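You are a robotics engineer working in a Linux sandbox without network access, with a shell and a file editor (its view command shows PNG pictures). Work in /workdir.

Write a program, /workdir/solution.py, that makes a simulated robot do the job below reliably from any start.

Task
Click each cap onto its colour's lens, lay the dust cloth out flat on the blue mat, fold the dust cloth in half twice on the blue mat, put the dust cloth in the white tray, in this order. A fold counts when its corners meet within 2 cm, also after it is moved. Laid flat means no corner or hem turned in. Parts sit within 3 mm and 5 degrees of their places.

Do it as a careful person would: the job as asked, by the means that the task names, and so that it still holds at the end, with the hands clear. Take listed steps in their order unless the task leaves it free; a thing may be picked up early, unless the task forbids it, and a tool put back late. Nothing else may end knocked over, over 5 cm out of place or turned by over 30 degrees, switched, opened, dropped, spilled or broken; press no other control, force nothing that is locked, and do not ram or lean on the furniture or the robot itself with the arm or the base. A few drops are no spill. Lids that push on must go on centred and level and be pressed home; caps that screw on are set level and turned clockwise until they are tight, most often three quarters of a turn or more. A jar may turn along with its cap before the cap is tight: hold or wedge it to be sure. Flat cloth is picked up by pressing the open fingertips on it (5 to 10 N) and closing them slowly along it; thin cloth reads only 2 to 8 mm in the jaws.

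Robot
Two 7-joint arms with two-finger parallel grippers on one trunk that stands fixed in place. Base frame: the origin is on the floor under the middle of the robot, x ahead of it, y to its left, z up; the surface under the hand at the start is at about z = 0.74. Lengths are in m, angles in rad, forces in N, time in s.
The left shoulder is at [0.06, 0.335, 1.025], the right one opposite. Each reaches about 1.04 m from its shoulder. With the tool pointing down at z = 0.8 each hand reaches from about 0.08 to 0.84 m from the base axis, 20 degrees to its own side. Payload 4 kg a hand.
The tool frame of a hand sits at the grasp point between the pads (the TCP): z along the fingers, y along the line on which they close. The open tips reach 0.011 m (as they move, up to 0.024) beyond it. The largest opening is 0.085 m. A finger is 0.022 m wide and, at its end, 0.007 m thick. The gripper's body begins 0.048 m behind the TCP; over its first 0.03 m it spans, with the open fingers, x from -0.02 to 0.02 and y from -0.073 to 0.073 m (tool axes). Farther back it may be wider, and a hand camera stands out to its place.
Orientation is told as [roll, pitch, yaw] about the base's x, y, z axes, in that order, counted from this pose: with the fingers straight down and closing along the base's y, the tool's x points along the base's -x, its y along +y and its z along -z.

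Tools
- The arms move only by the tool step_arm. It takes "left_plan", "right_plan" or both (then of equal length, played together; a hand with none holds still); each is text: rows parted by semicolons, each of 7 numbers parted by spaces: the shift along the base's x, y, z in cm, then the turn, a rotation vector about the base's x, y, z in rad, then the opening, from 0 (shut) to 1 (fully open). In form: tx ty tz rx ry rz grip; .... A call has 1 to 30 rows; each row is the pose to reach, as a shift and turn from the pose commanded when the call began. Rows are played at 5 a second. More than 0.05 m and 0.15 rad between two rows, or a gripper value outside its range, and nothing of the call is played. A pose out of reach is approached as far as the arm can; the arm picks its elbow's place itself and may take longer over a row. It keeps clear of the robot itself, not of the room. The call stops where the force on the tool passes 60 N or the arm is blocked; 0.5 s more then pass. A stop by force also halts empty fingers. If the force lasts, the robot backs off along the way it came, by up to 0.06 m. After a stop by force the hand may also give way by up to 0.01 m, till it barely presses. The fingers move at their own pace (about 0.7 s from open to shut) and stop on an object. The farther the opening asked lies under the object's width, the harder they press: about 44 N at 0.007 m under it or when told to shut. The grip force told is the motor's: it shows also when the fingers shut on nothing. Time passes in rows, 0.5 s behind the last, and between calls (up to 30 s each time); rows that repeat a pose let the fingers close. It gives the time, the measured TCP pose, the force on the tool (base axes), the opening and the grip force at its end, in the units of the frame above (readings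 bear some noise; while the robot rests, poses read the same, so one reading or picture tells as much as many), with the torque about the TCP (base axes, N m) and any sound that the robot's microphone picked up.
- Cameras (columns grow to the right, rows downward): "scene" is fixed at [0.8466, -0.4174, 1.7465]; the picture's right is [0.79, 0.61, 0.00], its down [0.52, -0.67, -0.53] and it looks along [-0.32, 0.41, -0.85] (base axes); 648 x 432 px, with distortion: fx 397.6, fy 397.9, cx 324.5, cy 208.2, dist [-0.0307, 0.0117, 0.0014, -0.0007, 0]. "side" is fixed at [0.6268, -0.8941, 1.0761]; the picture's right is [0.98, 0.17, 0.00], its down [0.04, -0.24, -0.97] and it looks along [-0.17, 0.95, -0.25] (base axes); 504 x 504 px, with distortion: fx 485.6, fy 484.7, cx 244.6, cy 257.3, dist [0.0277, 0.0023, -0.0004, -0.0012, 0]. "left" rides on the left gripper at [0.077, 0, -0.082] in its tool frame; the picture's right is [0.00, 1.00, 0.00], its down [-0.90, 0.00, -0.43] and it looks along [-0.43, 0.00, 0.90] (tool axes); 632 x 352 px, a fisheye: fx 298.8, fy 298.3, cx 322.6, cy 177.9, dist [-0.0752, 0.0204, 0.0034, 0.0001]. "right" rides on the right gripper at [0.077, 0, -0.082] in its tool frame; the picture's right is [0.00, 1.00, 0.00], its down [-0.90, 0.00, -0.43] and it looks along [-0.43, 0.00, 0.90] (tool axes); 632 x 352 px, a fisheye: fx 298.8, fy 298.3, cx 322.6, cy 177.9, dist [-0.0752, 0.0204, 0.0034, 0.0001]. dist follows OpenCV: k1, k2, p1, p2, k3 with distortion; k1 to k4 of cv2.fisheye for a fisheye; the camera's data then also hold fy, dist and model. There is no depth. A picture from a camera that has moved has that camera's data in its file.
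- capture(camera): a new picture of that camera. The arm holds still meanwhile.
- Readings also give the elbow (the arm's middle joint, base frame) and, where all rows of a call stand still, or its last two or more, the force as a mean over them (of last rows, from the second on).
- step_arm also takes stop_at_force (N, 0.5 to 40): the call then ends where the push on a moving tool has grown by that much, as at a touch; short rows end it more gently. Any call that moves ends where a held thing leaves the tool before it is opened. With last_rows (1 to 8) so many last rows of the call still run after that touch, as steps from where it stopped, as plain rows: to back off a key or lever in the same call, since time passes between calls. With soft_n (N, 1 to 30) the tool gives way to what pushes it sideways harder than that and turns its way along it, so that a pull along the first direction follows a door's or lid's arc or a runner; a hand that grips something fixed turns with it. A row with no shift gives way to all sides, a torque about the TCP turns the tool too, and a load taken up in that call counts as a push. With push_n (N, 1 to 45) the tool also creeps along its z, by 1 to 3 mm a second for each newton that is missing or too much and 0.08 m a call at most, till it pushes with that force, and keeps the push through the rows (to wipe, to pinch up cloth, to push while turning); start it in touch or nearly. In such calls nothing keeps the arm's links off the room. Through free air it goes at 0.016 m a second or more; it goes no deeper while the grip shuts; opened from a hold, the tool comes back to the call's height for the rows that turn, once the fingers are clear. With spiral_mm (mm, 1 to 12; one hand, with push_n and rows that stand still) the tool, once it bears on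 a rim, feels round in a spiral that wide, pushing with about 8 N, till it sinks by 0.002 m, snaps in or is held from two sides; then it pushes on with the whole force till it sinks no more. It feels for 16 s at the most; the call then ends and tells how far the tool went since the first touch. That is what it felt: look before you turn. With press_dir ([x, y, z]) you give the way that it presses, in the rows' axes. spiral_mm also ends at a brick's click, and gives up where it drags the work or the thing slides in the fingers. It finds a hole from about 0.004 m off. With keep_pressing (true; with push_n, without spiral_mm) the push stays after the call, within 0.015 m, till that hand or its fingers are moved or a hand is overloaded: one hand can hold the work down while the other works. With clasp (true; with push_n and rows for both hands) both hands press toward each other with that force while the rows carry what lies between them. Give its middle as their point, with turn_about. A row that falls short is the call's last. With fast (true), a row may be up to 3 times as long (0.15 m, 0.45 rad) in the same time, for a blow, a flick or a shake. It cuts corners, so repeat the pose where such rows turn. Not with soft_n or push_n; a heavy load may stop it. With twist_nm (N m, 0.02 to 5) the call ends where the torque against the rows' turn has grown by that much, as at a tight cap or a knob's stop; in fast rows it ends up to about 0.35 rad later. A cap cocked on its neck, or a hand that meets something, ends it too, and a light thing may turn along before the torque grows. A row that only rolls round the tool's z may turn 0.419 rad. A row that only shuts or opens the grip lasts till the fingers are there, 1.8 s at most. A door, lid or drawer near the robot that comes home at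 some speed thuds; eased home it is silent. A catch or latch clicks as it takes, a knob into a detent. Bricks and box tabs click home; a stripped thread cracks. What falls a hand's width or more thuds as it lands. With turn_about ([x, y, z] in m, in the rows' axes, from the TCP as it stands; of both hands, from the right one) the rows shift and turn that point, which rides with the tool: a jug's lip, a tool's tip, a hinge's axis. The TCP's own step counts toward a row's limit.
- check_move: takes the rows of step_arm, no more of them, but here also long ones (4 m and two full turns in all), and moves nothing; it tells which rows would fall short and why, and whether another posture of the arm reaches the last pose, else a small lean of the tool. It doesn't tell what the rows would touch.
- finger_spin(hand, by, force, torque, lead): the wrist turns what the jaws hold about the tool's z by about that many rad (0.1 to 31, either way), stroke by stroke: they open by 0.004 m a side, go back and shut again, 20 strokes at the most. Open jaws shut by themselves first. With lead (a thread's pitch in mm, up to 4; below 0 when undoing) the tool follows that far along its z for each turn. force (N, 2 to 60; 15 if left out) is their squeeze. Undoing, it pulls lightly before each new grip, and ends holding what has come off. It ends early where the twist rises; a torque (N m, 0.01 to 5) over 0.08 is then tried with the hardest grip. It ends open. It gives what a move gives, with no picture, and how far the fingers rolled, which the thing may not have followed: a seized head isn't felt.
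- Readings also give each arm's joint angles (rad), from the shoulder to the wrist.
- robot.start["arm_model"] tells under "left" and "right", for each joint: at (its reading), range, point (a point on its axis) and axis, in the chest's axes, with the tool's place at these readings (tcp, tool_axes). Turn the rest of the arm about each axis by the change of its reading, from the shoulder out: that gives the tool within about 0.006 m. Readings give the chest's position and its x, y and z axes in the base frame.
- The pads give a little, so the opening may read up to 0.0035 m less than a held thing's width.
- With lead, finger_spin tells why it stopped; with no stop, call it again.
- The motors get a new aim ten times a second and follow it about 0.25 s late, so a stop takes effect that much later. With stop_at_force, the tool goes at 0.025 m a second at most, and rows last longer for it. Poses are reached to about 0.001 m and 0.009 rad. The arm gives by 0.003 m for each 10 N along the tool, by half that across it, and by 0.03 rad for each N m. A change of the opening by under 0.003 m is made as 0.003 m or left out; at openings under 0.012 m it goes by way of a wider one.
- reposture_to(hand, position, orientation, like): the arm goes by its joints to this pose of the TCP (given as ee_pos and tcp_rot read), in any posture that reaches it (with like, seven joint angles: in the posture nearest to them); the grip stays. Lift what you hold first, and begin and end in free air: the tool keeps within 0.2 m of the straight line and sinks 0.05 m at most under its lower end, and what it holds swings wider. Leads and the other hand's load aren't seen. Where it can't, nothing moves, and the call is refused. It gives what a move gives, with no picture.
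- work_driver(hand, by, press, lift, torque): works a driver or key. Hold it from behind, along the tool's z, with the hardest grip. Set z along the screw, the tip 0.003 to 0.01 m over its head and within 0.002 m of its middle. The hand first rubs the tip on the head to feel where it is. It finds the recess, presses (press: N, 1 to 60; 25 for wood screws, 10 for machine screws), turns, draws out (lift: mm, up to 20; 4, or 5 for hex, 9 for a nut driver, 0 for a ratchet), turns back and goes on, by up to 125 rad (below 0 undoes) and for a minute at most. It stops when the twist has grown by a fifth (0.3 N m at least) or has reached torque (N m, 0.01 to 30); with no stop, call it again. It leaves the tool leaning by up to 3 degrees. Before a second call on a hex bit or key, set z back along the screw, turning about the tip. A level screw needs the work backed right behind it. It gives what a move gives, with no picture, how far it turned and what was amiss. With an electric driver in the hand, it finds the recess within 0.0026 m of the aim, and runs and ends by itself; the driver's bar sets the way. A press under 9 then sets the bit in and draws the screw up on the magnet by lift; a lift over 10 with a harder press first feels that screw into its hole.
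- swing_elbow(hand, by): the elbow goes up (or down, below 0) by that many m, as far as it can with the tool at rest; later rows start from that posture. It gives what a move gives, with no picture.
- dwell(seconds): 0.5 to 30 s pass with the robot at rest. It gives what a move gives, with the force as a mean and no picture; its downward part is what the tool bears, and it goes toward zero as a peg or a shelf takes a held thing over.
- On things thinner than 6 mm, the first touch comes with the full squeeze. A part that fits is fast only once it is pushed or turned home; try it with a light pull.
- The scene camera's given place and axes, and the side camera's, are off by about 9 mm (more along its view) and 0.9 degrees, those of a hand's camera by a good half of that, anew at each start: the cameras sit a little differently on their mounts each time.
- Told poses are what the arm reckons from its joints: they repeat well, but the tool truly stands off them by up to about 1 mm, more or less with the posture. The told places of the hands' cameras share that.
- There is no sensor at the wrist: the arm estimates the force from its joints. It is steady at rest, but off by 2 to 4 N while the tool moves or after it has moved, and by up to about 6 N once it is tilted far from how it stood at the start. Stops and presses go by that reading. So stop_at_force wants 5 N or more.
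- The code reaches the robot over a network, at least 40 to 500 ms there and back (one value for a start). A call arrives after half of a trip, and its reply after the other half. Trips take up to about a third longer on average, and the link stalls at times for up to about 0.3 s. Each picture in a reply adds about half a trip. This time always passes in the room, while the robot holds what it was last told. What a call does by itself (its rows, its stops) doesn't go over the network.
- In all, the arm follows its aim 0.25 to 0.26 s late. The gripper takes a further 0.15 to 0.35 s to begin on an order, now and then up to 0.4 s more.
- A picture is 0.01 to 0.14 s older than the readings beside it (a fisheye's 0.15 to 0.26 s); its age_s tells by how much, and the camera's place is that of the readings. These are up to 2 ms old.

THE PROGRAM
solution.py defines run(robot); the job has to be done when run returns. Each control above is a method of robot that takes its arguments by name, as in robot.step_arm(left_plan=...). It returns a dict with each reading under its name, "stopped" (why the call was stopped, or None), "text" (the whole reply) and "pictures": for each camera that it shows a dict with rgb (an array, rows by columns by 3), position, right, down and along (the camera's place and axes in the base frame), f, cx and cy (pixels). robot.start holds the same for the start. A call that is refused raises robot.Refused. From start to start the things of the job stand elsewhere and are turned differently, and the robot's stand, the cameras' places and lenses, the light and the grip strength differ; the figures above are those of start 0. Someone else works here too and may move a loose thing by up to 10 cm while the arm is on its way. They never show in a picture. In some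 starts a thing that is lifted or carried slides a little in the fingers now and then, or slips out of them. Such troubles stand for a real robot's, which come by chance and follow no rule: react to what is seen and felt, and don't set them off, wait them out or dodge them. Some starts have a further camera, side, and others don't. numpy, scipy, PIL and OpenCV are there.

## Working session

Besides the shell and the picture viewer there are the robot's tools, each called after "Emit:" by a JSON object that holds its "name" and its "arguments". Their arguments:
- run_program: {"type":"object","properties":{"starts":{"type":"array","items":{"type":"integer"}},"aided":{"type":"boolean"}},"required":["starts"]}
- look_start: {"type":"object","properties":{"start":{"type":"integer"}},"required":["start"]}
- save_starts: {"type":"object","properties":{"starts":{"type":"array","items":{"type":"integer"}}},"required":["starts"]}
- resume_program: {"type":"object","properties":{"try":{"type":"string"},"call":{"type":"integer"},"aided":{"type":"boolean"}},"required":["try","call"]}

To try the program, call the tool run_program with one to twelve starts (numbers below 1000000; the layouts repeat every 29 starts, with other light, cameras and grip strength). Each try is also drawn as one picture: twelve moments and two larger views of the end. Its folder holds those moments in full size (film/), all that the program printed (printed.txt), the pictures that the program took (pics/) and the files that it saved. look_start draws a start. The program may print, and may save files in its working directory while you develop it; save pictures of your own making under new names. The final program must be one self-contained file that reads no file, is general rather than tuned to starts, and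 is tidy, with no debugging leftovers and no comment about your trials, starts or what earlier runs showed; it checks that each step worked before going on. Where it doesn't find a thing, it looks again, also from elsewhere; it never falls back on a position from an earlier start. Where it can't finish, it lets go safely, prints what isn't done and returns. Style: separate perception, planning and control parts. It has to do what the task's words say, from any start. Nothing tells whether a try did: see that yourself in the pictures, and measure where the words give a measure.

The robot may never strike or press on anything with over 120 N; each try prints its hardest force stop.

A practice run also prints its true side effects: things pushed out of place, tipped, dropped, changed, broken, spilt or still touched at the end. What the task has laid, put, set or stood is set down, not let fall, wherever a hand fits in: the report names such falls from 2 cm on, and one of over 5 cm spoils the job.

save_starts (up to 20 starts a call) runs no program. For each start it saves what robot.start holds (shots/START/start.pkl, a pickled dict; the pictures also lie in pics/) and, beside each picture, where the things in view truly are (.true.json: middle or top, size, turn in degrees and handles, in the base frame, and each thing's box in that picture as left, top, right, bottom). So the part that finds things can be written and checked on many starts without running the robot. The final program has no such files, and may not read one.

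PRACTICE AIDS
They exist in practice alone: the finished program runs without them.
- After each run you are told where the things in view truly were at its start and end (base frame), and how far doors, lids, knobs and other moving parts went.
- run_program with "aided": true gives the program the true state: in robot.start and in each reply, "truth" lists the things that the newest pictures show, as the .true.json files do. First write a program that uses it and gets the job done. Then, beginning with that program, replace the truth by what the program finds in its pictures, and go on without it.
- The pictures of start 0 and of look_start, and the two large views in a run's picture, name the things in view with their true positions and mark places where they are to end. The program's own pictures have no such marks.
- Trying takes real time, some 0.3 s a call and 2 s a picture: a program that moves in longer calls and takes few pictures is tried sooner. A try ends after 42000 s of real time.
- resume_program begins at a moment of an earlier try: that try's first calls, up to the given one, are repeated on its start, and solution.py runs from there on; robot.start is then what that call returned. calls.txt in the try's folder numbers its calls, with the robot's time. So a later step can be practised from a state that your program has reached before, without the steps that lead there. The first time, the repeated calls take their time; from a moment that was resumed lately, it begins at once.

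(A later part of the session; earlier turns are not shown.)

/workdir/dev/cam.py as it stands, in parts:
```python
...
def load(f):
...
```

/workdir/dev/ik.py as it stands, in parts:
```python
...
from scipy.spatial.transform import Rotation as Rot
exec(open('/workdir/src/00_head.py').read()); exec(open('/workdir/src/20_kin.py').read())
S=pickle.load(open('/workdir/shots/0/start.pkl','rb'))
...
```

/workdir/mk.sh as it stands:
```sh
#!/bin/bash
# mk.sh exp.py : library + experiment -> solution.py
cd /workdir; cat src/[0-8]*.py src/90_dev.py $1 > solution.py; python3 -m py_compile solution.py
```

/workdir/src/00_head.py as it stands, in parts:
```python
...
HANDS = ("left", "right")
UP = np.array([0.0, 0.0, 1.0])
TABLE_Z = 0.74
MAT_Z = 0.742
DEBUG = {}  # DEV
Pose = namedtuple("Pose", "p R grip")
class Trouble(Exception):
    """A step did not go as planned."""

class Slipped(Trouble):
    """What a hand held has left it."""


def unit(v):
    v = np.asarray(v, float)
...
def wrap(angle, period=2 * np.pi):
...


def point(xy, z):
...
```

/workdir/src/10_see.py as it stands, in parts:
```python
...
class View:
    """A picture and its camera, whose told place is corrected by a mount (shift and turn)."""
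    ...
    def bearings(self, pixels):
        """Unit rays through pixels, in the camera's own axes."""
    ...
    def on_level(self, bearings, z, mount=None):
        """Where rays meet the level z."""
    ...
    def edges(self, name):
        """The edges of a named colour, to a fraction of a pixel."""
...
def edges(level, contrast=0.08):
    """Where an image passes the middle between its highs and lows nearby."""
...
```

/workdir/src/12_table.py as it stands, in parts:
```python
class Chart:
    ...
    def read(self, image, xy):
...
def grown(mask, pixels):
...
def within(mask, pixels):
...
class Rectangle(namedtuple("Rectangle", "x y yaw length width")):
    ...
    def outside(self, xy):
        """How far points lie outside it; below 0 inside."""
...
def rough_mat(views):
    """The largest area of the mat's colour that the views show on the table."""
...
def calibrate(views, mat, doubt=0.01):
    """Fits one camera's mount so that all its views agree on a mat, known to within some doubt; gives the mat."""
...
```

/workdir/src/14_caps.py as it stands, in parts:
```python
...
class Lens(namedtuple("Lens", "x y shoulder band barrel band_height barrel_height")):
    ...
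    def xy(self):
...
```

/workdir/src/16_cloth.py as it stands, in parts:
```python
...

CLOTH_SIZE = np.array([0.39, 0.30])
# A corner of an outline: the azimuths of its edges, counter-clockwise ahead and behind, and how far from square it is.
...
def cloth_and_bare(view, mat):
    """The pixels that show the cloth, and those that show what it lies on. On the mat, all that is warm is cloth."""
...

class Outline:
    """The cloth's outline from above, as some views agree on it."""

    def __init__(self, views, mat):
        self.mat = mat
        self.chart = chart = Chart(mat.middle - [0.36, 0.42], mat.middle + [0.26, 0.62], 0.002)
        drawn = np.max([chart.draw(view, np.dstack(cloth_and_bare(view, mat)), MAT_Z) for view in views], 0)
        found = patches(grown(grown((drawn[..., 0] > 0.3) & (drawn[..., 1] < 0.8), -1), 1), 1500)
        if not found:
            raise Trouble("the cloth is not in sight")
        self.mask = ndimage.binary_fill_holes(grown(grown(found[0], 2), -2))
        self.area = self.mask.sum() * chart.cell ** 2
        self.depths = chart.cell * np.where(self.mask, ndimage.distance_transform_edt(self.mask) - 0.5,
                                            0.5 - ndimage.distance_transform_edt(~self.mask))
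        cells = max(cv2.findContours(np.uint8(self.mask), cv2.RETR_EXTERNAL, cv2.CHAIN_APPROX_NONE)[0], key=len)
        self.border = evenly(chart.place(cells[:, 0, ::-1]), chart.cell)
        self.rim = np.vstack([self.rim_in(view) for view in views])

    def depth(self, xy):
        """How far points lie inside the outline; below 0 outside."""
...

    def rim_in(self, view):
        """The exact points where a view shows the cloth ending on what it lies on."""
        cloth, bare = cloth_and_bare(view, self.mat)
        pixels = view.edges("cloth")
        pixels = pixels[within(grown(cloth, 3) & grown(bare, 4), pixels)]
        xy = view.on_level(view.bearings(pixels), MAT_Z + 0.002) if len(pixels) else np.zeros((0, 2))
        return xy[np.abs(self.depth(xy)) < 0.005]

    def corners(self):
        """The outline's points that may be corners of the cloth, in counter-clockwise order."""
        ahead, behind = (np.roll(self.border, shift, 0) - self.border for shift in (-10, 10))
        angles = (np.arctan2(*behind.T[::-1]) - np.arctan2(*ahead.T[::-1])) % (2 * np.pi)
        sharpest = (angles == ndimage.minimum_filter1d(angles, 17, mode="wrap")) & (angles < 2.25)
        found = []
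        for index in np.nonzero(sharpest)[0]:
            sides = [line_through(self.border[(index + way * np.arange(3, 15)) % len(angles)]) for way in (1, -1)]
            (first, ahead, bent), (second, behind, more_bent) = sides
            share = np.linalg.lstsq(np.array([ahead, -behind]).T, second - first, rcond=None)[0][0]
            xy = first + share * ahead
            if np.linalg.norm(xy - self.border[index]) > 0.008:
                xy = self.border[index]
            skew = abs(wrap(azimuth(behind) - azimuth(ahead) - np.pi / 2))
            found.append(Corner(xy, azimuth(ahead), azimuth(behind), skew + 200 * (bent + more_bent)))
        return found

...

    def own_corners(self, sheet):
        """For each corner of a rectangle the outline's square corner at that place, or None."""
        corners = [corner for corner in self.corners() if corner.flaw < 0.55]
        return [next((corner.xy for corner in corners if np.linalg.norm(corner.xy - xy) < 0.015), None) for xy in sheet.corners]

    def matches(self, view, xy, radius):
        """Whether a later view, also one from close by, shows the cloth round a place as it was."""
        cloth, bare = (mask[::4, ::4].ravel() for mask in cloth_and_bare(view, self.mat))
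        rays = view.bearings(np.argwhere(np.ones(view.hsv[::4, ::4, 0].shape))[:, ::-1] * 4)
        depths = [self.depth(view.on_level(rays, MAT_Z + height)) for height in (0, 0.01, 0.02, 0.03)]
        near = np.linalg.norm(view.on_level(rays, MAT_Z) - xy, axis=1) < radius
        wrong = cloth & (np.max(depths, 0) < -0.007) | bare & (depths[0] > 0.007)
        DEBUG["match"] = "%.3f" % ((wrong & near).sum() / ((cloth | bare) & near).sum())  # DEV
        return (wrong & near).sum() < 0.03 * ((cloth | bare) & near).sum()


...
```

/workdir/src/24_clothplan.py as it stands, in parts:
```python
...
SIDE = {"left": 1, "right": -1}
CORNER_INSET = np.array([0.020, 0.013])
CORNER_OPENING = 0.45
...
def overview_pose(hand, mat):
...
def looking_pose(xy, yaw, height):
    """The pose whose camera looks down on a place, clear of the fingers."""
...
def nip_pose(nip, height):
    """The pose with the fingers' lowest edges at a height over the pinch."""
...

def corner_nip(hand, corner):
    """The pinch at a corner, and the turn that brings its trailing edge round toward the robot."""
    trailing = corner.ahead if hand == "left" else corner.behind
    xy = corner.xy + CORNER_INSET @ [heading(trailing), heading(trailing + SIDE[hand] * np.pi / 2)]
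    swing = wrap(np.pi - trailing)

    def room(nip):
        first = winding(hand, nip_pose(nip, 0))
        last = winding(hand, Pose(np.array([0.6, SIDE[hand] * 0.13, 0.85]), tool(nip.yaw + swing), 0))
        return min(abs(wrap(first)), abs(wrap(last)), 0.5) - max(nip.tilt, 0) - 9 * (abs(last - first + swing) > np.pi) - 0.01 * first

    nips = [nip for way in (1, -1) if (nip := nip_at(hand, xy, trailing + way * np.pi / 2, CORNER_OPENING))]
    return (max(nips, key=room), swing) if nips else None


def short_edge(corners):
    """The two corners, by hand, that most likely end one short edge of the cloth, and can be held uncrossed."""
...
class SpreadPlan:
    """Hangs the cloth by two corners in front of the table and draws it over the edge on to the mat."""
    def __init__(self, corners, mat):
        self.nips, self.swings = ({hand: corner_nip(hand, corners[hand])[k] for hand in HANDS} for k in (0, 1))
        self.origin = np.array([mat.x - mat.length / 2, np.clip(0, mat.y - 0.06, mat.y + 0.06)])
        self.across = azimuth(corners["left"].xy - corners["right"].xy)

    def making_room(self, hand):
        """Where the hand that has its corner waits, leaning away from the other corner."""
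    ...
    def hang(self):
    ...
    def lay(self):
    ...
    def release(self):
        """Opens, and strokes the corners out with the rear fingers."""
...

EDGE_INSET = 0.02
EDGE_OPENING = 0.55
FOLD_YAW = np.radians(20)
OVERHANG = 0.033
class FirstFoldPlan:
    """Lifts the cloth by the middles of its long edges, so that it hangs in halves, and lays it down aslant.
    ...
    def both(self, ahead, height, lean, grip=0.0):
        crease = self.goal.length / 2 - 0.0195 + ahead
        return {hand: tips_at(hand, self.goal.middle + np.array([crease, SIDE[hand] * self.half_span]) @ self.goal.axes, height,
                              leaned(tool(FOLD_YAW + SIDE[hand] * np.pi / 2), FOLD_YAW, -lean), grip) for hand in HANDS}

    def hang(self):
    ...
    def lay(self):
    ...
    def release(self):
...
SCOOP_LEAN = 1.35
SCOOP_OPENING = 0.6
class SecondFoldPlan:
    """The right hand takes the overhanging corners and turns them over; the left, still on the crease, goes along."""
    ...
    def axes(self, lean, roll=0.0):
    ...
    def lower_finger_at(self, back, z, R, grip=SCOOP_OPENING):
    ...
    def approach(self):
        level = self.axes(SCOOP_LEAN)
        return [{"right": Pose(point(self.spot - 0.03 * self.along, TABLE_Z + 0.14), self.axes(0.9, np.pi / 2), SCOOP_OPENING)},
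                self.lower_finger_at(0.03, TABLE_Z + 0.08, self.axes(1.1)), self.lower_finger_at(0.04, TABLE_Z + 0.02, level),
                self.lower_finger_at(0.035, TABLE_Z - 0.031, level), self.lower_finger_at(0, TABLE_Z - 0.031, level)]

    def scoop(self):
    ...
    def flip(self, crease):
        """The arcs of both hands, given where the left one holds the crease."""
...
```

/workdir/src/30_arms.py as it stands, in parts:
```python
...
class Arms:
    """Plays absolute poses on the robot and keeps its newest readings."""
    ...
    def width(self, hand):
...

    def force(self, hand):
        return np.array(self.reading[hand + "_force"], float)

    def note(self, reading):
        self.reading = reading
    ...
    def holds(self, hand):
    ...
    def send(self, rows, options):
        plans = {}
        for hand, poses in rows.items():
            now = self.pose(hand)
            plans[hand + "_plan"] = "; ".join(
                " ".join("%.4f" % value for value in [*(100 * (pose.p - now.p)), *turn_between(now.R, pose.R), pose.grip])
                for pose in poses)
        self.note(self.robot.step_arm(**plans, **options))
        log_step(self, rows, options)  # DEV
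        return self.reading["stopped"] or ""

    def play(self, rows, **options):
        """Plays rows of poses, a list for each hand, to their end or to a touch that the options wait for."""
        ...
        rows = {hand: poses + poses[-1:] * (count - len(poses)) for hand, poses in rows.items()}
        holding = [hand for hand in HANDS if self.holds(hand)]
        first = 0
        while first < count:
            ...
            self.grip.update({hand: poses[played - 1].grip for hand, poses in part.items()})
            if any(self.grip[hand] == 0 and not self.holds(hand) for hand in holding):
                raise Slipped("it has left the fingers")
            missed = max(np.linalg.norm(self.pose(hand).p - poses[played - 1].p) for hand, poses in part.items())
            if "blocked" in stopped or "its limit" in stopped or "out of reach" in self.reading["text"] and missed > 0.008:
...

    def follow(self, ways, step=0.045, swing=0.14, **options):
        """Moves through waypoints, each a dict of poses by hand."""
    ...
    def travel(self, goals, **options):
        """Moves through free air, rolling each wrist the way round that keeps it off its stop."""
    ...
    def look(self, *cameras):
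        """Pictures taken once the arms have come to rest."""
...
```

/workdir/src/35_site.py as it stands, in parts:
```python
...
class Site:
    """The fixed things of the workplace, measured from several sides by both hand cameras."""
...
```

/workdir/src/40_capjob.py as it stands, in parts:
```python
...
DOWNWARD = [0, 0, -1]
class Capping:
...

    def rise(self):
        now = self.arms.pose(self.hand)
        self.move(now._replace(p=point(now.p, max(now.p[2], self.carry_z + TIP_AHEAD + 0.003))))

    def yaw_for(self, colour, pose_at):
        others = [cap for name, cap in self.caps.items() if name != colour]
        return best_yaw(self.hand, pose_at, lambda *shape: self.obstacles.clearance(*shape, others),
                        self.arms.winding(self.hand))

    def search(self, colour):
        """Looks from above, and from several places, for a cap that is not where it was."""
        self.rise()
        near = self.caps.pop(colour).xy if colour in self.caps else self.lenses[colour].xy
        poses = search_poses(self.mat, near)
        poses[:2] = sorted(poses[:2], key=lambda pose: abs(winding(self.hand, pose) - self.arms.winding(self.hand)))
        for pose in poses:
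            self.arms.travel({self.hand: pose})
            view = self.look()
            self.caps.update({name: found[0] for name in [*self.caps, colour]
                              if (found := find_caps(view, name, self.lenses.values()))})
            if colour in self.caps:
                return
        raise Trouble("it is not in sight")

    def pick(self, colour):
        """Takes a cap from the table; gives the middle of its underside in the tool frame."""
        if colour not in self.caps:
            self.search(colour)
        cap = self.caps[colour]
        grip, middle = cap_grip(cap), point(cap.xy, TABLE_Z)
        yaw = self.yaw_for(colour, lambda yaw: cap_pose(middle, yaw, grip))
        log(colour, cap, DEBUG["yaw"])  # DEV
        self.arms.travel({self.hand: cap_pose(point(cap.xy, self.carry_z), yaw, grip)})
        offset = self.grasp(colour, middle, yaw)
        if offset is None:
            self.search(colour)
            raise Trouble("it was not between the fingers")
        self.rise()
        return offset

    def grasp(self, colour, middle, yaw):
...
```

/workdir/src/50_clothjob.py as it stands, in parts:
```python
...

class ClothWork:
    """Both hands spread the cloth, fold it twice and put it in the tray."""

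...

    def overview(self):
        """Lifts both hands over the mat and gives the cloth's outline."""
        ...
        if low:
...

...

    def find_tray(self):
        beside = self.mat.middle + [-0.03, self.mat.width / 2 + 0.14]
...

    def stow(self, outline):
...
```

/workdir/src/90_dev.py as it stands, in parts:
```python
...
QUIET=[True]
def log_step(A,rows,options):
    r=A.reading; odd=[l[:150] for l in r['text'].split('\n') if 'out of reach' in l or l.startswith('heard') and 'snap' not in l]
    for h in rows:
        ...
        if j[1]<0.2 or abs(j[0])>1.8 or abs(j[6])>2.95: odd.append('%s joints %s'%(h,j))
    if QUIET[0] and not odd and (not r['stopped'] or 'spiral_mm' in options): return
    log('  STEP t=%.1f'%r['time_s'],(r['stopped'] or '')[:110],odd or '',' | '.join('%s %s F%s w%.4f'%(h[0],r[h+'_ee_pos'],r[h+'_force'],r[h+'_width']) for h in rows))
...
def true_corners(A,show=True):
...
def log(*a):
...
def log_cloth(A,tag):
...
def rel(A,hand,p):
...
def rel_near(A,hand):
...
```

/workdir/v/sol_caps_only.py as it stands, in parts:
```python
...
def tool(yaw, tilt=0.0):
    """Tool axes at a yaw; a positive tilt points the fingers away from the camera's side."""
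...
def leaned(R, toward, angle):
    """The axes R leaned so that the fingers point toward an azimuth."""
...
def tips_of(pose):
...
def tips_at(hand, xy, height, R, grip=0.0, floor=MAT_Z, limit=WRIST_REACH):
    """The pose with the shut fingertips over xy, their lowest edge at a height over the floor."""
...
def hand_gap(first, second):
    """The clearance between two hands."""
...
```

View /workdir/v/m1.png

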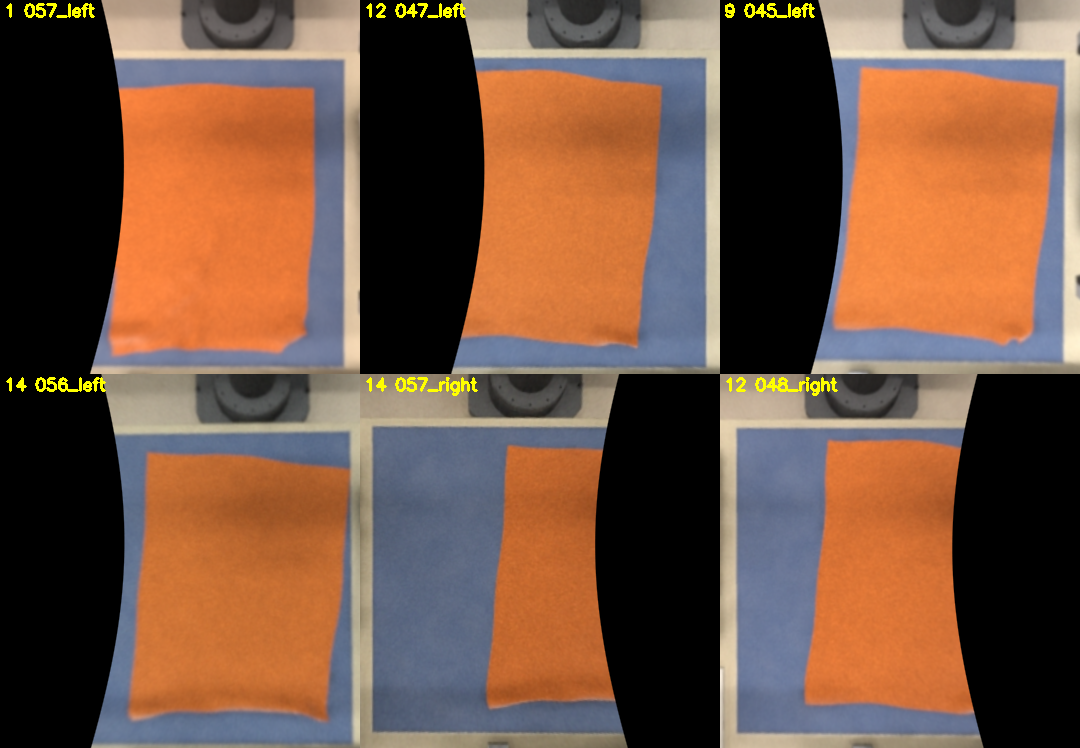

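```bash
cd /workdir && cp -r src src_bak_049 && python3 - <<'EOF'
import re
def sub(path, old, new):
    s=open(path).read(); assert s.count(old)==1,(path,old,s.count(old)); open(path,'w').write(s.replace(old,new))
sub('src/00_head.py','''class Slipped(Trouble):
    """What a hand held has left it."""


''','')
sub('src/30_arms.py','''        holding = [hand for hand in HANDS if self.holds(hand)]
''','')
sub('src/30_arms.py','''            if any(self.grip[hand] == 0 and not self.holds(hand) for hand in holding):
                raise Slipped("it has left the fingers")
''','')
sub('src/30_arms.py','''        self.note(self.robot.step_arm(**plans, **options))
''','''        try:
            self.note(self.robot.step_arm(**plans, **options))
        except self.robot.Refused as refusal:
            raise Trouble(f"a move was refused: {refusal}") from refusal
''')
sub('src/30_arms.py','''    def force(self, hand):
        return np.array(self.reading[hand + "_force"], float)

''','''    def force(self, hand):  # DEV
        return np.array(self.reading[hand + "_force"], float)  # DEV
  # DEV
''')
sub('src/16_cloth.py','CLOTH_SIZE = np.array([0.39, 0.30])','CLOTH_SIZE = np.array([0.398, 0.298])')
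sub('src/16_cloth.py','''class Outline:
''','''def cloth_rim(view, mat):
    """The exact points where a view shows the cloth ending on what it lies on."""
    cloth, bare = cloth_and_bare(view, mat)
    pixels = view.edges("cloth")
    pixels = pixels[within(grown(cloth, 3) & grown(bare, 4), pixels)]
    return view.on_level(view.bearings(pixels), MAT_Z + 0.002) if len(pixels) else np.zeros((0, 2))


def off_middle(view, mat, xy, outward):
    """How far a place near an edge of the cloth lies from the middle of that edge, counter-clockwise."""
    out, along = Rectangle(0, 0, outward, 0, 0).axes @ (cloth_rim(view, mat) - xy).T
    ends = [along[(np.abs(out + 0.012) < 0.016) & (way * along > 0.1)] for way in (1, -1)]
    DEBUG["ends"] = [np.median(end) for end in ends]  # DEV
    return -sum(np.median(end) for end in ends) / 2 if min(map(len, ends)) > 5 else None


class Outline:
''')
sub('src/16_cloth.py','''        self.rim = np.vstack([self.rim_in(view) for view in views])
''','''        rim = np.vstack([cloth_rim(view, mat) for view in views])
        self.rim = rim[np.abs(self.depth(rim)) < 0.005]
''')
s=open('src/16_cloth.py').read()
a=s.index('    def rim_in('); b=s.index('    def corners(')
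s=s[:a]+s[b:]
a=s.index('    def own_corners('); b=s.index('    def matches(')
s=s[:a]+'''    def corner_near(self, xy, radius, flaw=9.0):
        """The squarest corner near a place, or None."""
        near = [corner for corner in self.corners() if np.linalg.norm(corner.xy - xy) < radius and corner.flaw < flaw]
        return min(near, key=lambda corner: corner.flaw, default=None)

    def least_spans(self, corners):
        """The least length and the least width between facing points of the edges that join four corners."""
        count = len(self.border)
        ends = [np.linalg.norm(self.border - xy, axis=1).argmin() for xy in corners]
        sides = [self.border[np.int32(first + np.linspace(0.04, 0.96, 24) * ((last - first) % count)) % count]
                 for first, last in zip(ends, np.roll(ends, -1))]
        return np.array([np.linalg.norm(sides[k] - sides[k + 2][::-1], axis=1).min() for k in (1, 0)])

    def flat_corners(self):
        """The cloth's corners if it lies flat on the mat, lengthwise, with nothing turned in; else None."""
        corners = [self.corner_near(xy, 0.025, 0.55) for xy in self.sheet(CLOTH_SIZE).corners]
        DEBUG["flat"] = ["%.2f" % k.flaw if k else "-" for k in corners]  # DEV
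        if None in corners:
            return None
        corners = np.array([corner.xy for corner in corners])
        DEBUG["flat"] += [self.least_spans(corners), self.mat.outside(corners).max()]  # DEV
        flat = np.all(self.least_spans(corners) > CLOTH_SIZE - 0.011) and self.mat.outside(corners).max() < 0.002
        return corners if flat else None

'''+s[b:]
open('src/16_cloth.py','w').write(s)

sub('src/24_clothplan.py','CORNER_INSET = np.array([0.020, 0.013])','CORNER_INSET = np.array([0.022, 0.013])')
sub('src/24_clothplan.py','np.clip(0, mat.y - 0.06, mat.y + 0.06)','np.clip(0, mat.y - 0.04, mat.y + 0.04)')
sub('src/24_clothplan.py','''def corner_nip(hand, corner):
    """The pinch at a corner, and the turn that brings its trailing edge round toward the robot."""
''','''def corner_nip(hand, corner):
    """The pinch at a corner, and the turn that brings its trailing edge round toward the robot."""
''')
sub('src/24_clothplan.py','''    return (max(nips, key=room), swing) if nips else None
''','''    if not nips:
        return None
    nip = max(nips, key=room)
    pointed = wrap(corner.behind - corner.ahead) < 1.1
    return nip._replace(tilt=min(nip.tilt, -0.3)) if pointed else nip, swing
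''')
sub('src/24_clothplan.py','''EDGE_INSET = 0.02
EDGE_OPENING = 0.55
''','''def palm_pose(hand, xy, height):
    """The pose whose shut fingertips press on the cloth to slide it."""
    return tips_at(hand, xy, height, leaned(tool(SIDE[hand] * np.pi / 2), 0, 0.3))


def unrolling_strokes(sheet):
    """Strokes that draw the far end of the lying cloth back, so that what is turned under there rolls out."""
    starts = {hand: sheet.middle + np.array([sheet.length / 2 - 0.06, SIDE[hand] * (sheet.width / 2 - 0.03)]) @ sheet.axes
              for hand in HANDS}
    return {hand: (xy, xy - 0.07 * sheet.axes[0]) for hand, xy in starts.items()}


def stretching_strokes(sheet, outline, mat):
    """Strokes that draw the two far corners out till the cloth lies taut."""
    near, far = ({hand: outline.border[np.argmax(outline.border @ ([end, SIDE[hand]] @ sheet.axes))] for hand in HANDS}
                 for end in (-1, 1))
    x = min(max(xy[0] for xy in near.values()) + CLOTH_SIZE[0] + 0.012, mat.x + mat.length / 2 - 0.008)
    y = np.mean([xy[1] for xy in (*near.values(), *far.values())])
    insets = {hand: np.array([0.011, SIDE[hand] * 0.017]) @ sheet.axes for hand in HANDS}
    return {hand: (far[hand] - insets[hand], [x, y + SIDE[hand] * (CLOTH_SIZE[1] / 2 + 0.001)] - insets[hand]) for hand in HANDS}


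EDGE_INSET = 0.02
EDGE_OPENING = 0.5
''')
sub('src/24_clothplan.py','''        level = self.axes(SCOOP_LEAN)
        return [{"right": Pose(point(self.spot - 0.03 * self.along, TABLE_Z + 0.14), self.axes(0.9, np.pi / 2), SCOOP_OPENING)},
''','''        level = self.axes(SCOOP_LEAN)
        return [{"right": tips_at("right", [0.45, self.spot[1] - 0.1], 0.17, tool(-np.pi / 2), SCOOP_OPENING)},
                self.lower_finger_at(0.01, TABLE_Z + 0.12, self.axes(0.9, np.pi)),
                {"right": Pose(point(self.spot - 0.03 * self.along, TABLE_Z + 0.12), self.axes(1.0, np.pi / 2), SCOOP_OPENING)},
''')
sub('src/24_clothplan.py','crease = self.goal.length / 2 - 0.0195 + ahead','crease = self.goal.length / 2 - 0.0235 + ahead')

s=open('src/50_clothjob.py').read()
a=s.index('    def overview('); b=s.index('    def find_tray(')
s=s[:a]+'''    def rise(self):
        """Lifts the hands that are near the table."""
        low = {hand: pose._replace(p=pose.p + 0.07 * UP) for hand in HANDS
               if (pose := self.arms.pose(hand)).p[2] < TABLE_Z + 0.12}
        if low:
            self.arms.follow([low])

    def overview(self):
        """Lifts both hands over the mat and gives the cloth's outline."""
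        self.rise()
        self.arms.travel({hand: overview_pose(hand, self.mat) for hand in HANDS})
        outline = Outline(self.arms.look(*HANDS), self.mat)
        log_cloth(self.arms, "overview")  # DEV
        return outline

    def lift(self, hands, height):
        self.arms.follow([{hand: pose._replace(p=pose.p + height * UP) for hand in hands if (pose := self.arms.pose(hand))}])

    def pinch(self, nips, outline, radius, shift=np.zeros(2)):
        """Presses the open fingertips on the cloth, if it still lies as it did, closes them along it and lifts it a little."""
        self.arms.travel({hand: nip_pose(nip, 0.05) for hand, nip in nips.items()})
        self.arms.follow([{hand: nip_pose(nip, 0.004) for hand, nip in nips.items()}])
        if not all(outline.matches(view, nip.xy, radius) for view, nip in zip(self.arms.look(*nips), nips.values())):
            log(" match", DEBUG["match"])  # DEV
            raise Trouble("it has been moved")
        poses = {hand: self.arms.pose(hand) for hand in nips}
        shares = [0, 0, *(np.linspace(0.2, 1, 5) if shift.any() else [1]), 1]
        self.arms.play({hand: [Pose(pose.p + share * point(shift, 0), pose.R, pose.grip * (1 - share)) for share in shares]
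                        for hand, pose in poses.items()}, push_n=7, press_dir=DOWNWARD)
        self.lift(nips, 0.025)
        log(" pinch", DEBUG["match"], ["%.2f %.2f" % (nip.yaw, nip.tilt) for nip in nips.values()], [rel_near(self.arms, hand) for hand in nips])  # DEV

    def has_pleat(self, hand):
        return PLEAT_WIDTHS[0] < self.arms.width(hand) < PLEAT_WIDTHS[1]

    def unpinch(self, nips):
        """Sets the pleats down and opens the fingers along the cloth, which smooths them out."""
        self.arms.follow([{hand: nip_pose(nip, 0.003)._replace(grip=0) for hand, nip in nips.items()}])
        self.arms.play({hand: [self.arms.pose(hand)._replace(grip=share * nip.opening) for share in (0, 0, 1)]
                        for hand, nip in nips.items()}, push_n=5, press_dir=DOWNWARD)
        self.lift(nips, 0.04)

    def take_corner(self, hand, corner, outline):
        """Pinches a corner, looking for it anew after each miss; gives the corner as it was taken."""
        for _ in range(4):
            nip = corner_nip(hand, corner)[0]
            self.pinch({hand: nip}, outline, 0.05)
            if self.has_pleat(hand):
                return corner
            self.unpinch({hand: nip})
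            self.arms.follow([{hand: nip_pose(nip, 0.13)._replace(grip=1)}])
            outline = Outline(self.arms.look(hand), self.mat)
            corner = outline.corner_near(corner.xy, 0.035)
            log(" again", corner and (corner.xy, corner.flaw)); log_cloth(self.arms, "again")  # DEV
            if corner is None or corner_nip(hand, corner) is None:
                break
        raise Trouble("the fingers got no hold of a corner")

    def spread(self, outline):
        corners = short_edge(outline.corners())
        log("spread", DEBUG["pairs"], corners and [k.xy for k in corners.values()])  # DEV
        if corners is None:
            raise Trouble("no two corners show")
        corners["right"] = self.take_corner("right", corners["right"], outline)
        self.arms.follow([{"right": SpreadPlan(corners, self.mat).making_room("right")}])
        corners["left"] = self.take_corner("left", corners["left"], outline)
        plan = SpreadPlan(corners, self.mat)
        self.arms.follow(plan.hang(), step=0.04)
        self.arms.follow(plan.lay(), step=0.025)
        log(" laid", [rel_near(self.arms, hand) for hand in HANDS])  # DEV
        self.arms.follow(plan.release(), step=0.012)

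    def stroke(self, strokes):
        """Presses the shut fingertips on the cloth and slides it over the mat."""
        self.arms.travel({hand: palm_pose(hand, start, 0.05) for hand, (start, _) in strokes.items()})
        self.arms.follow([{hand: palm_pose(hand, start, 0.004) for hand, (start, _) in strokes.items()}])
        self.arms.play({hand: [palm_pose(hand, start + share * (end - start), 0.004) for share in (0, 0, *np.linspace(0, 1, 13))]
                        for hand, (start, end) in strokes.items()}, push_n=6, press_dir=DOWNWARD)
        log(" stroke", list(strokes.values()), [(self.arms.force(hand) / 1000, tips_of(self.arms.pose(hand))) for hand in strokes])  # DEV
        self.lift(strokes, 0.03)

    def smooth(self, outline):
        sheet = outline.sheet(CLOTH_SIZE)
        self.stroke(unrolling_strokes(sheet))
        self.stroke(stretching_strokes(sheet, self.overview(), self.mat))

    def lay_flat(self):
        """Works on the cloth till it lies flat; gives its outline and its corners."""
        smoothed = 0
        for _ in range(8):
            outline = self.overview()
            corners = outline.flat_corners()
            log("flat?", corners is not None, DEBUG["flat"], "area %.3f" % (outline.area / CLOTH_SIZE.prod()))  # DEV
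            if corners is not None:
                return outline, corners
            if outline.area > 0.9 * CLOTH_SIZE.prod() and smoothed < 2:
                self.smooth(outline)
                smoothed += 1
            else:
                self.spread(outline)
                smoothed = 0
        raise Trouble("it does not lie flat")

    def fold_once(self, outline, corners):
        plan = FirstFoldPlan(corners, self.mat, self.site.table_edge)
        self.pinch(plan.nips, outline, 0.2)
        for view, (hand, nip) in zip(self.arms.look(*plan.nips), plan.nips.items()):
            off = off_middle(view, self.mat, tips_of(self.arms.pose(hand))[:2], nip.yaw)
            log(" off", hand, off, DEBUG["ends"], true_ends(self.arms, hand))  # DEV
        if not all(self.has_pleat(hand) for hand in HANDS):
            self.unpinch(plan.nips)
            raise Trouble("the fingers got no hold of its middle")
        self.arms.follow(plan.hang(), step=0.03)
        log_cloth(self.arms, "hung")  # DEV
        self.arms.follow(plan.lay(), step=0.025)
        self.arms.follow(plan.release(), step=0.03)
        self.lift(["right"], 0.08)
        self.arms.travel({"right": looking_pose(plan.goal.middle - 0.03 * plan.goal.axes[1], FOLD_YAW + np.pi, 0.26)})
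        half = Outline(self.arms.look("right"), self.mat).sheet(CLOTH_SIZE / [2, 1], plan.goal, self.site.table_edge + 0.005)
        log_cloth(self.arms, "half"); log("half", np.array(half), "goal", np.array(plan.goal), half.corners[0], "edge", self.site.table_edge)  # DEV
        return half

    def fold_again(self, half):
        plan = SecondFoldPlan(half, self.site.table_edge)
        first, *others = plan.approach()
        self.arms.travel(first)
        self.arms.follow(others)
        self.arms.follow(plan.scoop(), step=0.006)
        log(" scoop overhang", plan.overhang, rel_near(self.arms, "right")); log_cloth(self.arms, "scooped")  # DEV
        if not self.arms.holds("right"):
            raise Trouble("the fingers closed on nothing")
        ways = plan.flip(tips_of(self.arms.pose("left"))[:2])
        self.arms.follow(ways)
        log_cloth(self.arms, "flipped"); log([self.arms.width(hand) for hand in HANDS])  # DEV
        last = {hand: pose._replace(grip=0.12) for hand, pose in ways[-1].items()}
        self.arms.follow([last])
        self.arms.follow([{hand: pose._replace(p=pose.p - 0.025 * pose.R[:, 2] + 0.01 * UP) for hand, pose in last.items()}], step=0.025)

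'''+s[b:]
s=s.replace('''class ClothWork:''','''PLEAT_WIDTHS = (0.00175, 0.0045)


class ClothWork:''')
open('src/50_clothjob.py','w').write(s)
EOF
cat >> src/90_dev.py <<'EOF'
def true_ends(A,hand):
    k=true_corners(A,0)
    if k is None: return ''
    t=tips_of(A.pose(hand)); i=np.argsort(np.abs(k[:,1]-t[1]))[:2]
    return [rel(A,hand,k[j]) for j in i]
def save_site(A,S):
    import pickle
    pickle.dump(dict(mounts=A.mounts,mat=tuple(S.mat),mats={h:tuple(m) for h,m in S.mats.items()},edge=S.table_edge,model=A.robot.start['arm_model']),open('site.pkl','wb'))
def load_site(robot,name):
    import pickle
    d=pickle.load(open(f'/workdir/runs/{name}/site.pkl','rb')); robot.start.setdefault('pictures',{}); robot.start['arm_model']=d['model']
    A=Arms(robot); A.mounts=d['mounts']; S=Site.__new__(Site); S.arms=A; S.mat=Rectangle(*d['mat']); S.mats={h:Rectangle(*m) for h,m in d['mats'].items()}; S.table_edge=d['edge']
    for h in HANDS:
        if A.width(h)<0.007: A.grip[h]=0
    return A,S
EOF
python3 - <<'EOF'
s=open('/workdir/src/90_dev.py').read()
s=s.replace("    r=A.reading; odd=[l[:150]","    r=A.reading; gap=min(hand_gap(*[rows[h][k] if h in rows else A.pose(h) for h in HANDS]) for k in range(len(next(iter(rows.values())))))\n    odd=['GAP %.3f'%gap]*(gap<0.015)+[l[:150]")
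s=s.replace("if QUIET[0] and not odd and (not r['stopped'] or 'spiral_mm' in options): return","if QUIET[0] and not odd and (not r['stopped'] or 'spiral_mm' in options or 'left the tool' in r['stopped']): return")
open('/workdir/src/90_dev.py','w').write(s)
EOF
cat > exp/a2.py <<'EOF'
def run(robot):
    A=Arms(robot); S=Site(A); save_site(A,S); W=ClothWork(A,S)
    try:
        W.fold_again(W.fold_once(*W.lay_flat()))
        W.stow(W.overview())
    except Trouble as t:
        log('TROUBLE',t); log_cloth(A,'end'); A.look(*HANDS)
EOF
./mk.sh exp/a2.py; cat > dev/t_flat.py <<'EOF'
from lib import *
import os
np.set_printoptions(precision=3,suppress=True,legacy='1.25')
for s in (1,3,7,9,12,14,18,20,25):
    d=f'/workdir/runs/049_start{s}/pics/'; V={h:[] for h in HANDS}; M={h:np.zeros(6) for h in HANDS}
    for h in HANDS: V[h]=[View(load(f),M[h]) for f in sorted(glob.glob(d+f'*{h}.png'))[:7]]
    mat=rough_mat([V[h][0] for h in HANDS]); mat=Rectangle(*np.mean([calibrate(V[h][:5],mat) for h in HANDS],0))
    O=Outline([V[h][5] for h in HANDS],mat); c=short_edge(O.corners()); print(s,[round(wrap(k.behind-k.ahead),2) for k in c.values()],end=' ')
    O=Outline([V[h][6] for h in HANDS],mat); print(O.flat_corners() is not None,DEBUG['flat'],round(O.area/CLOTH_SIZE.prod(),3))
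EOF
python3 dev/t_flat.py
```

```text
1 [1.73, 1.65] False ['0.26', '0.17', '-', '0.18'] 0.992
3 [1.7, 1.55] True ['0.17', '0.16', '0.27', '0.20', array([0.393, 0.289]), -0.017500945940166324] 0.998
7 [1.74, 1.47] True ['0.19', '0.34', '0.20', '0.11', array([0.392, 0.292]), -0.004589417895094872] 1.001
9 [1.7, 1.57] False ['0.05', '0.16', '-', '0.19'] 1.006
12 [1.9, 1.61] True ['0.13', '0.24', '0.24', '0.18', array([0.388, 0.295]), -0.01577137278139165] 1.009
14 [1.74, 1.52] False ['0.07', '0.22', '0.55', '0.14', array([0.365, 0.289]), 0.000464839335482109] 0.947
18 [1.75, 1.54] True ['0.37', '0.22', '0.18', '0.20', array([0.396, 0.289]), -0.015731518809362355] 1.005
20 [1.74, 1.51] True ['0.33', '0.18', '0.23', '0.15', array([0.393, 0.289]), -0.00607606787667736] 1.002
25 [1.8, 1.56] True ['0.06', '0.20', '0.33', '0.21', array([0.392, 0.292]), -0.0035861022505350726] 1.005
```

```bash
cd /workdir && python3 - <<'EOF'
def sub(path, old, new):
    s=open(path).read(); assert s.count(old)==1,(path,old,s.count(old)); open(path,'w').write(s.replace(old,new))
sub('src/16_cloth.py','CLOTH_SIZE - 0.011)','CLOTH_SIZE - [0.008, 0.012])')
sub('src/24_clothplan.py','''    pointed = wrap(corner.behind - corner.ahead) < 1.1
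    return nip._replace(tilt=min(nip.tilt, -0.3)) if pointed else nip, swing
''','''    return nip._replace(tilt=min(nip.tilt, -0.3)) if hand == "left" else nip, swing
''')
EOF
./mk.sh exp/a2.py
```

```text
(no output)
```

Emit:
{"name": "run_program", "arguments": {"starts": [0,1,9,12,14,20,3,7], "aided": true}}

```text
start 0: the program ran to its end; ended at 177 s after 103 calls; force stops 0; side effects: lc cloth is still touched; picture: runs/050_start0/film.png
truly, at the start (base frame, m): purple lens cap middle [0.678, -0.304, 0.746], turned -99.0 degrees; red lens cap middle [0.549, -0.31, 0.746], turned -93.0 degrees; yellow lens cap middle [0.474, -0.306, 0.746], turned -72.0 degrees; green lens cap middle [0.754, -0.298, 0.746], turned -80.0 degrees; blue lens cap middle [0.472, -0.378, 0.746], turned 99.0 degrees; dust cloth middle [0.632, 0.123, 0.751], its own corners [[0.472, -0.053, 0.743], [0.631, -0.012, 0.743], [0.796, 0.29, 0.761], [0.654, 0.249, 0.743]], 39% lying open; blue mat top [0.675, 0.09, 0.742], turned -90.0 degrees; white tray top [0.618, 0.49, 0.744], turned -83.0 degrees; chamber cover middle [0.58, -0.47, 0.757], turned -90.0 degrees; scrap tray middle [0.72, -0.47, 0.751], turned -90.0 degrees
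truly, at the end (base frame, m): purple lens cap middle [0.678, -0.304, 0.746], turned -99.0 degrees; red lens cap middle [0.549, -0.31, 0.746], turned -93.0 degrees; yellow lens cap middle [0.474, -0.306, 0.746], turned -72.0 degrees; green lens cap middle [0.754, -0.298, 0.746], turned -80.0 degrees; blue lens cap middle [0.472, -0.378, 0.746], turned 99.0 degrees; dust cloth middle [0.692, 0.097, 0.746], its own corners [[0.888, -0.063, 0.743], [0.86, 0.208, 0.743], [0.5, 0.247, 0.743], [0.499, -0.012, 0.776]], 99% lying open; blue mat top [0.675, 0.09, 0.742], turned -90.0 degrees; white tray top [0.618, 0.49, 0.744], turned -83.0 degrees; white tray middle [0.618, 0.49, 0.755], turned -83.0 degrees

start 1: the program ran to its end; ended at 232 s after 115 calls; force stops 0; side effects: none; picture: runs/050_start1/film.png
truly, at the start (base frame, m): purple lens cap middle [0.628, -0.434, 0.746], turned 169.0 degrees; red lens cap middle [0.605, -0.488, 0.746], turned 172.0 degrees; yellow lens cap middle [0.453, -0.407, 0.746], turned 108.0 degrees; green lens cap middle [0.717, -0.48, 0.746], turned 87.0 degrees; blue lens cap middle [0.522, -0.451, 0.746], turned 7.0 degrees; dust cloth middle [0.711, -0.026, 0.751], its own corners [[0.548, -0.199, 0.743], [0.708, -0.161, 0.743], [0.881, 0.137, 0.761], [0.736, 0.1, 0.743]], 39% lying open; blue mat top [0.675, -0.06, 0.742], turned -90.0 degrees; white tray top [0.643, 0.329, 0.744], turned -85.0 degrees; chamber cover middle [0.58, -0.62, 0.757], turned -90.0 degrees
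truly, at the end (base frame, m): purple lens cap middle [0.628, -0.434, 0.746], turned 169.0 degrees; red lens cap middle [0.605, -0.488, 0.746], turned 172.0 degrees; yellow lens cap middle [0.453, -0.407, 0.746], turned 108.0 degrees; green lens cap middle [0.717, -0.48, 0.746], turned 87.0 degrees; blue lens cap middle [0.522, -0.451, 0.746], turned 7.0 degrees; dust cloth middle [0.642, 0.325, 0.75], its own corners [[0.521, 0.271, 0.748], [0.583, 0.247, 0.749], [0.584, 0.25, 0.748], [0.524, 0.276, 0.749]], 27% lying open; blue mat top [0.675, -0.06, 0.742], turned -90.0 degrees; white tray top [0.643, 0.329, 0.744], turned -85.0 degrees; white tray middle [0.643, 0.329, 0.755], turned -85.0 degrees; chamber cover middle [0.58, -0.62, 0.757], turned -90.0 degrees; scrap tray middle [0.72, -0.62, 0.751], turned -90.0 degrees

start 9: the program ran to its end; ended at 164 s after 97 calls; force stops 0; side effects: none; picture: runs/050_start9/film.png
truly, at the start (base frame, m): purple lens cap middle [0.485, -0.581, 0.746], turned -110.0 degrees; red lens cap middle [0.679, -0.479, 0.746], turned 103.0 degrees; yellow lens cap middle [0.658, -0.418, 0.746], turned -49.0 degrees; green lens cap middle [0.75, -0.443, 0.746], turned 30.0 degrees; blue lens cap middle [0.543, -0.479, 0.746], turned -11.0 degrees; dust cloth middle [0.638, -0.034, 0.751], its own corners [[0.515, -0.236, 0.743], [0.662, -0.167, 0.743], [0.77, 0.16, 0.762], [0.636, 0.094, 0.743]], 39% lying open; blue mat top [0.675, -0.06, 0.742], turned -90.0 degrees; white tray top [0.581, 0.329, 0.744], turned -91.0 degrees; chamber cover middle [0.58, -0.62, 0.757], turned -90.0 degrees; scrap tray middle [0.72, -0.62, 0.751], turned -90.0 degrees
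truly, at the end (base frame, m): purple lens cap middle [0.485, -0.581, 0.746], turned -110.0 degrees; red lens cap middle [0.679, -0.479, 0.746], turned 103.0 degrees; yellow lens cap middle [0.658, -0.418, 0.746], turned -49.0 degrees; green lens cap middle [0.75, -0.443, 0.746], turned 30.0 degrees; blue lens cap middle [0.543, -0.479, 0.746], turned -11.0 degrees; dust cloth middle [0.576, -0.08, 0.747], its own corners [[0.507, -0.181, 0.745], [0.494, -0.16, 0.751], [0.513, -0.181, 0.746], [0.502, -0.161, 0.746]], 28% lying open; blue mat top [0.675, -0.06, 0.742], turned -90.0 degrees; white tray top [0.581, 0.329, 0.744], turned -91.0 degrees; white tray middle [0.581, 0.329, 0.755], turned -91.0 degrees; chamber cover middle [0.58, -0.62, 0.757], turned -90.0 degrees; scrap tray middle [0.72, -0.62, 0.751], turned -90.0 degrees

start 12: the program ran to its end; ended at 182 s after 99 calls; force stops 0; side effects: none; picture: runs/050_start12/film.png
truly, at the start (base frame, m): purple lens cap middle [0.64, -0.492, 0.746], turned 77.0 degrees; red lens cap middle [0.678, -0.404, 0.746], turned 83.0 degrees; yellow lens cap middle [0.484, -0.451, 0.746], turned 12.0 degrees; green lens cap middle [0.744, -0.415, 0.746], turned -23.0 degrees; blue lens cap middle [0.585, -0.412, 0.746], turned -113.0 degrees; dust cloth middle [0.727, -0.045, 0.751], its own corners [[0.62, -0.258, 0.743], [0.764, -0.175, 0.743], [0.842, 0.159, 0.762], [0.714, 0.082, 0.743]], 39% lying open; blue mat top [0.675, -0.01, 0.742], turned -90.0 degrees; white tray top [0.64, 0.403, 0.744], turned -91.0 degrees; chamber cover middle [0.58, -0.57, 0.757], turned -90.0 degrees; scrap tray middle [0.72, -0.57, 0.751], turned -90.0 degrees
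truly, at the end (base frame, m): purple lens cap middle [0.64, -0.492, 0.746], turned 77.0 degrees; red lens cap middle [0.678, -0.404, 0.746], turned 83.0 degrees; yellow lens cap middle [0.484, -0.451, 0.746], turned 12.0 degrees; green lens cap middle [0.744, -0.415, 0.746], turned -23.0 degrees; blue lens cap middle [0.585, -0.412, 0.746], turned -113.0 degrees; dust cloth middle [0.601, -0.042, 0.749], its own corners [[0.533, -0.132, 0.743], [0.55, -0.135, 0.747], [0.544, -0.137, 0.748], [0.534, -0.128, 0.745]], 24% lying open; blue mat top [0.675, -0.01, 0.742], turned -90.0 degrees; white tray top [0.64, 0.403, 0.744], turned -91.0 degrees; white tray middle [0.64, 0.403, 0.755], turned -91.0 degrees; chamber cover middle [0.58, -0.57, 0.757], turned -90.0 degrees; scrap tray middle [0.72, -0.57, 0.751], turned -90.0 degrees

start 14: the program ran to its end; ended at 187 s after 103 calls; force stops 0; side effects: none; picture: runs/050_start14/film.png
truly, at the start (base frame, m): purple lens cap middle [0.658, -0.553, 0.746], turned -27.0 degrees; red lens cap middle [0.624, -0.489, 0.746], turned -94.0 degrees; yellow lens cap middle [0.485, -0.549, 0.746], turned 66.0 degrees; green lens cap middle [0.723, -0.531, 0.746], turned 39.0 degrees; blue lens cap middle [0.567, -0.509, 0.746], turned -86.0 degrees; dust cloth middle [0.622, -0.125, 0.751], its own corners [[0.536, -0.346, 0.743], [0.671, -0.251, 0.743], [0.716, 0.092, 0.761], [0.597, 0.001, 0.743]], 39% lying open; blue mat top [0.675, -0.11, 0.742], turned -90.0 degrees; white tray top [0.654, 0.273, 0.744], turned -86.0 degrees; chamber cover middle [0.58, -0.67, 0.757], turned -90.0 degrees; scrap tray middle [0.72, -0.67, 0.751], turned -90.0 degrees
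truly, at the end (base frame, m): purple lens cap middle [0.658, -0.553, 0.746], turned -27.0 degrees; red lens cap middle [0.624, -0.489, 0.746], turned -94.0 degrees; yellow lens cap middle [0.485, -0.549, 0.746], turned 66.0 degrees; green lens cap middle [0.723, -0.531, 0.746], turned 39.0 degrees; blue lens cap middle [0.567, -0.509, 0.746], turned -86.0 degrees; dust cloth middle [0.651, 0.271, 0.75], its own corners [[0.542, 0.226, 0.745], [0.568, 0.196, 0.75], [0.567, 0.174, 0.745], [0.544, 0.228, 0.747]], 30% lying open; blue mat top [0.675, -0.11, 0.742], turned -90.0 degrees; white tray top [0.654, 0.273, 0.744], turned -86.0 degrees; white tray middle [0.654, 0.273, 0.755], turned -86.0 degrees; chamber cover middle [0.58, -0.67, 0.757], turned -90.0 degrees

start 20: the program ran to its end; ended at 224 s after 115 calls; force stops 0; side effects: none; picture: runs/050_start20/film.png
truly, at the start (base frame, m): purple lens cap middle [0.679, -0.394, 0.746], turned -60.0 degrees; red lens cap middle [0.584, -0.353, 0.746], turned -91.0 degrees; yellow lens cap middle [0.474, -0.479, 0.746], turned 30.0 degrees; green lens cap middle [0.746, -0.381, 0.746], turned 132.0 degrees; blue lens cap middle [0.493, -0.363, 0.746], turned -162.0 degrees; dust cloth middle [0.616, 0.021, 0.751], its own corners [[0.486, -0.178, 0.743], [0.635, -0.114, 0.743], [0.755, 0.211, 0.76], [0.618, 0.148, 0.743]], 39% lying open; blue mat top [0.675, 0.04, 0.742], turned -90.0 degrees; white tray top [0.613, 0.445, 0.744], turned -89.0 degrees; chamber cover middle [0.58, -0.52, 0.757], turned -90.0 degrees; scrap tray middle [0.72, -0.52, 0.751], turned -90.0 degrees
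truly, at the end (base frame, m): purple lens cap middle [0.679, -0.394, 0.746], turned -60.0 degrees; red lens cap middle [0.584, -0.353, 0.746], turned -91.0 degrees; yellow lens cap middle [0.474, -0.479, 0.746], turned 30.0 degrees; green lens cap middle [0.746, -0.381, 0.746], turned 132.0 degrees; blue lens cap middle [0.493, -0.363, 0.746], turned -162.0 degrees; dust cloth middle [0.618, 0.437, 0.751], its own corners [[0.509, 0.374, 0.747], [0.562, 0.362, 0.756], [0.543, 0.361, 0.754], [0.515, 0.371, 0.748]], 26% lying open; blue mat top [0.675, 0.04, 0.742], turned -90.0 degrees; white tray top [0.613, 0.445, 0.744], turned -89.0 degrees; white tray middle [0.613, 0.445, 0.755], turned -89.0 degrees; chamber cover middle [0.58, -0.52, 0.757], turned -90.0 degrees; scrap tray middle [0.72, -0.52, 0.751], turned -90.0 degrees

start 3: the program ran to its end; ended at 199 s after 117 calls; force stops 0; side effects: none; picture: runs/050_start3/film.png
truly, at the start (base frame, m): purple lens cap middle [0.68, -0.404, 0.746], turned -147.0 degrees; red lens cap middle [0.59, -0.352, 0.746], turned 109.0 degrees; yellow lens cap middle [0.658, -0.336, 0.746], turned -20.0 degrees; green lens cap middle [0.749, -0.363, 0.746], turned -108.0 degrees; blue lens cap middle [0.487, -0.395, 0.746], turned -19.0 degrees; dust cloth middle [0.631, 0.083, 0.751], its own corners [[0.51, -0.122, 0.743], [0.657, -0.049, 0.743], [0.758, 0.28, 0.761], [0.627, 0.211, 0.743]], 38% lying open; blue mat top [0.675, 0.04, 0.742], turned -90.0 degrees; white tray top [0.673, 0.436, 0.744], turned -91.0 degrees; chamber cover middle [0.58, -0.52, 0.757], turned -90.0 degrees; scrap tray middle [0.72, -0.52, 0.751], turned -90.0 degrees
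truly, at the end (base frame, m): purple lens cap middle [0.68, -0.404, 0.746], turned -147.0 degrees; red lens cap middle [0.59, -0.352, 0.746], turned 109.0 degrees; yellow lens cap middle [0.658, -0.336, 0.746], turned -20.0 degrees; green lens cap middle [0.749, -0.363, 0.746], turned -108.0 degrees; blue lens cap middle [0.487, -0.395, 0.746], turned -19.0 degrees; dust cloth middle [0.574, -0.042, 0.748], its own corners [[0.502, -0.133, 0.744], [0.523, -0.134, 0.749], [0.512, -0.127, 0.75], [0.502, -0.129, 0.746]], 24% lying open; blue mat top [0.675, 0.04, 0.742], turned -90.0 degrees; white tray top [0.673, 0.436, 0.744], turned -91.0 degrees; white tray middle [0.673, 0.436, 0.755], turned -91.0 degrees; chamber cover middle [0.58, -0.52, 0.757], turned -90.0 degrees; scrap tray middle [0.72, -0.52, 0.751], turned -90.0 degrees

start 7: the program ran to its end; ended at 173 s after 103 calls; force stops 0; side effects: none; picture: runs/050_start7/film.png
truly, at the start (base frame, m): purple lens cap middle [0.68, -0.535, 0.746], turned -69.0 degrees; red lens cap middle [0.608, -0.531, 0.746], turned 180.0 degrees; yellow lens cap middle [0.454, -0.494, 0.746], turned 151.0 degrees; green lens cap middle [0.766, -0.503, 0.746], turned -88.0 degrees; blue lens cap middle [0.524, -0.535, 0.746], turned -81.0 degrees; dust cloth middle [0.64, -0.094, 0.751], its own corners [[0.561, -0.318, 0.743], [0.692, -0.219, 0.743], [0.725, 0.125, 0.762], [0.61, 0.031, 0.743]], 39% lying open; blue mat top [0.675, -0.11, 0.742], turned -90.0 degrees; white tray top [0.675, 0.291, 0.744], turned -87.0 degrees; chamber cover middle [0.58, -0.67, 0.757], turned -90.0 degrees; scrap tray middle [0.72, -0.67, 0.751], turned -90.0 degrees
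truly, at the end (base frame, m): purple lens cap middle [0.68, -0.535, 0.746], turned -69.0 degrees; red lens cap middle [0.608, -0.531, 0.746], turned 180.0 degrees; yellow lens cap middle [0.454, -0.494, 0.746], turned 151.0 degrees; green lens cap middle [0.766, -0.503, 0.746], turned -88.0 degrees; blue lens cap middle [0.524, -0.535, 0.746], turned -81.0 degrees; dust cloth middle [0.674, 0.282, 0.75], its own corners [[0.563, 0.223, 0.745], [0.601, 0.209, 0.753], [0.603, 0.211, 0.747], [0.566, 0.225, 0.747]], 26% lying open; blue mat top [0.675, -0.11, 0.742], turned -90.0 degrees; white tray top [0.675, 0.291, 0.744], turned -87.0 degrees; white tray middle [0.675, 0.291, 0.755], turned -87.0 degrees; chamber cover middle [0.58, -0.67, 0.757], turned -90.0 degrees
```

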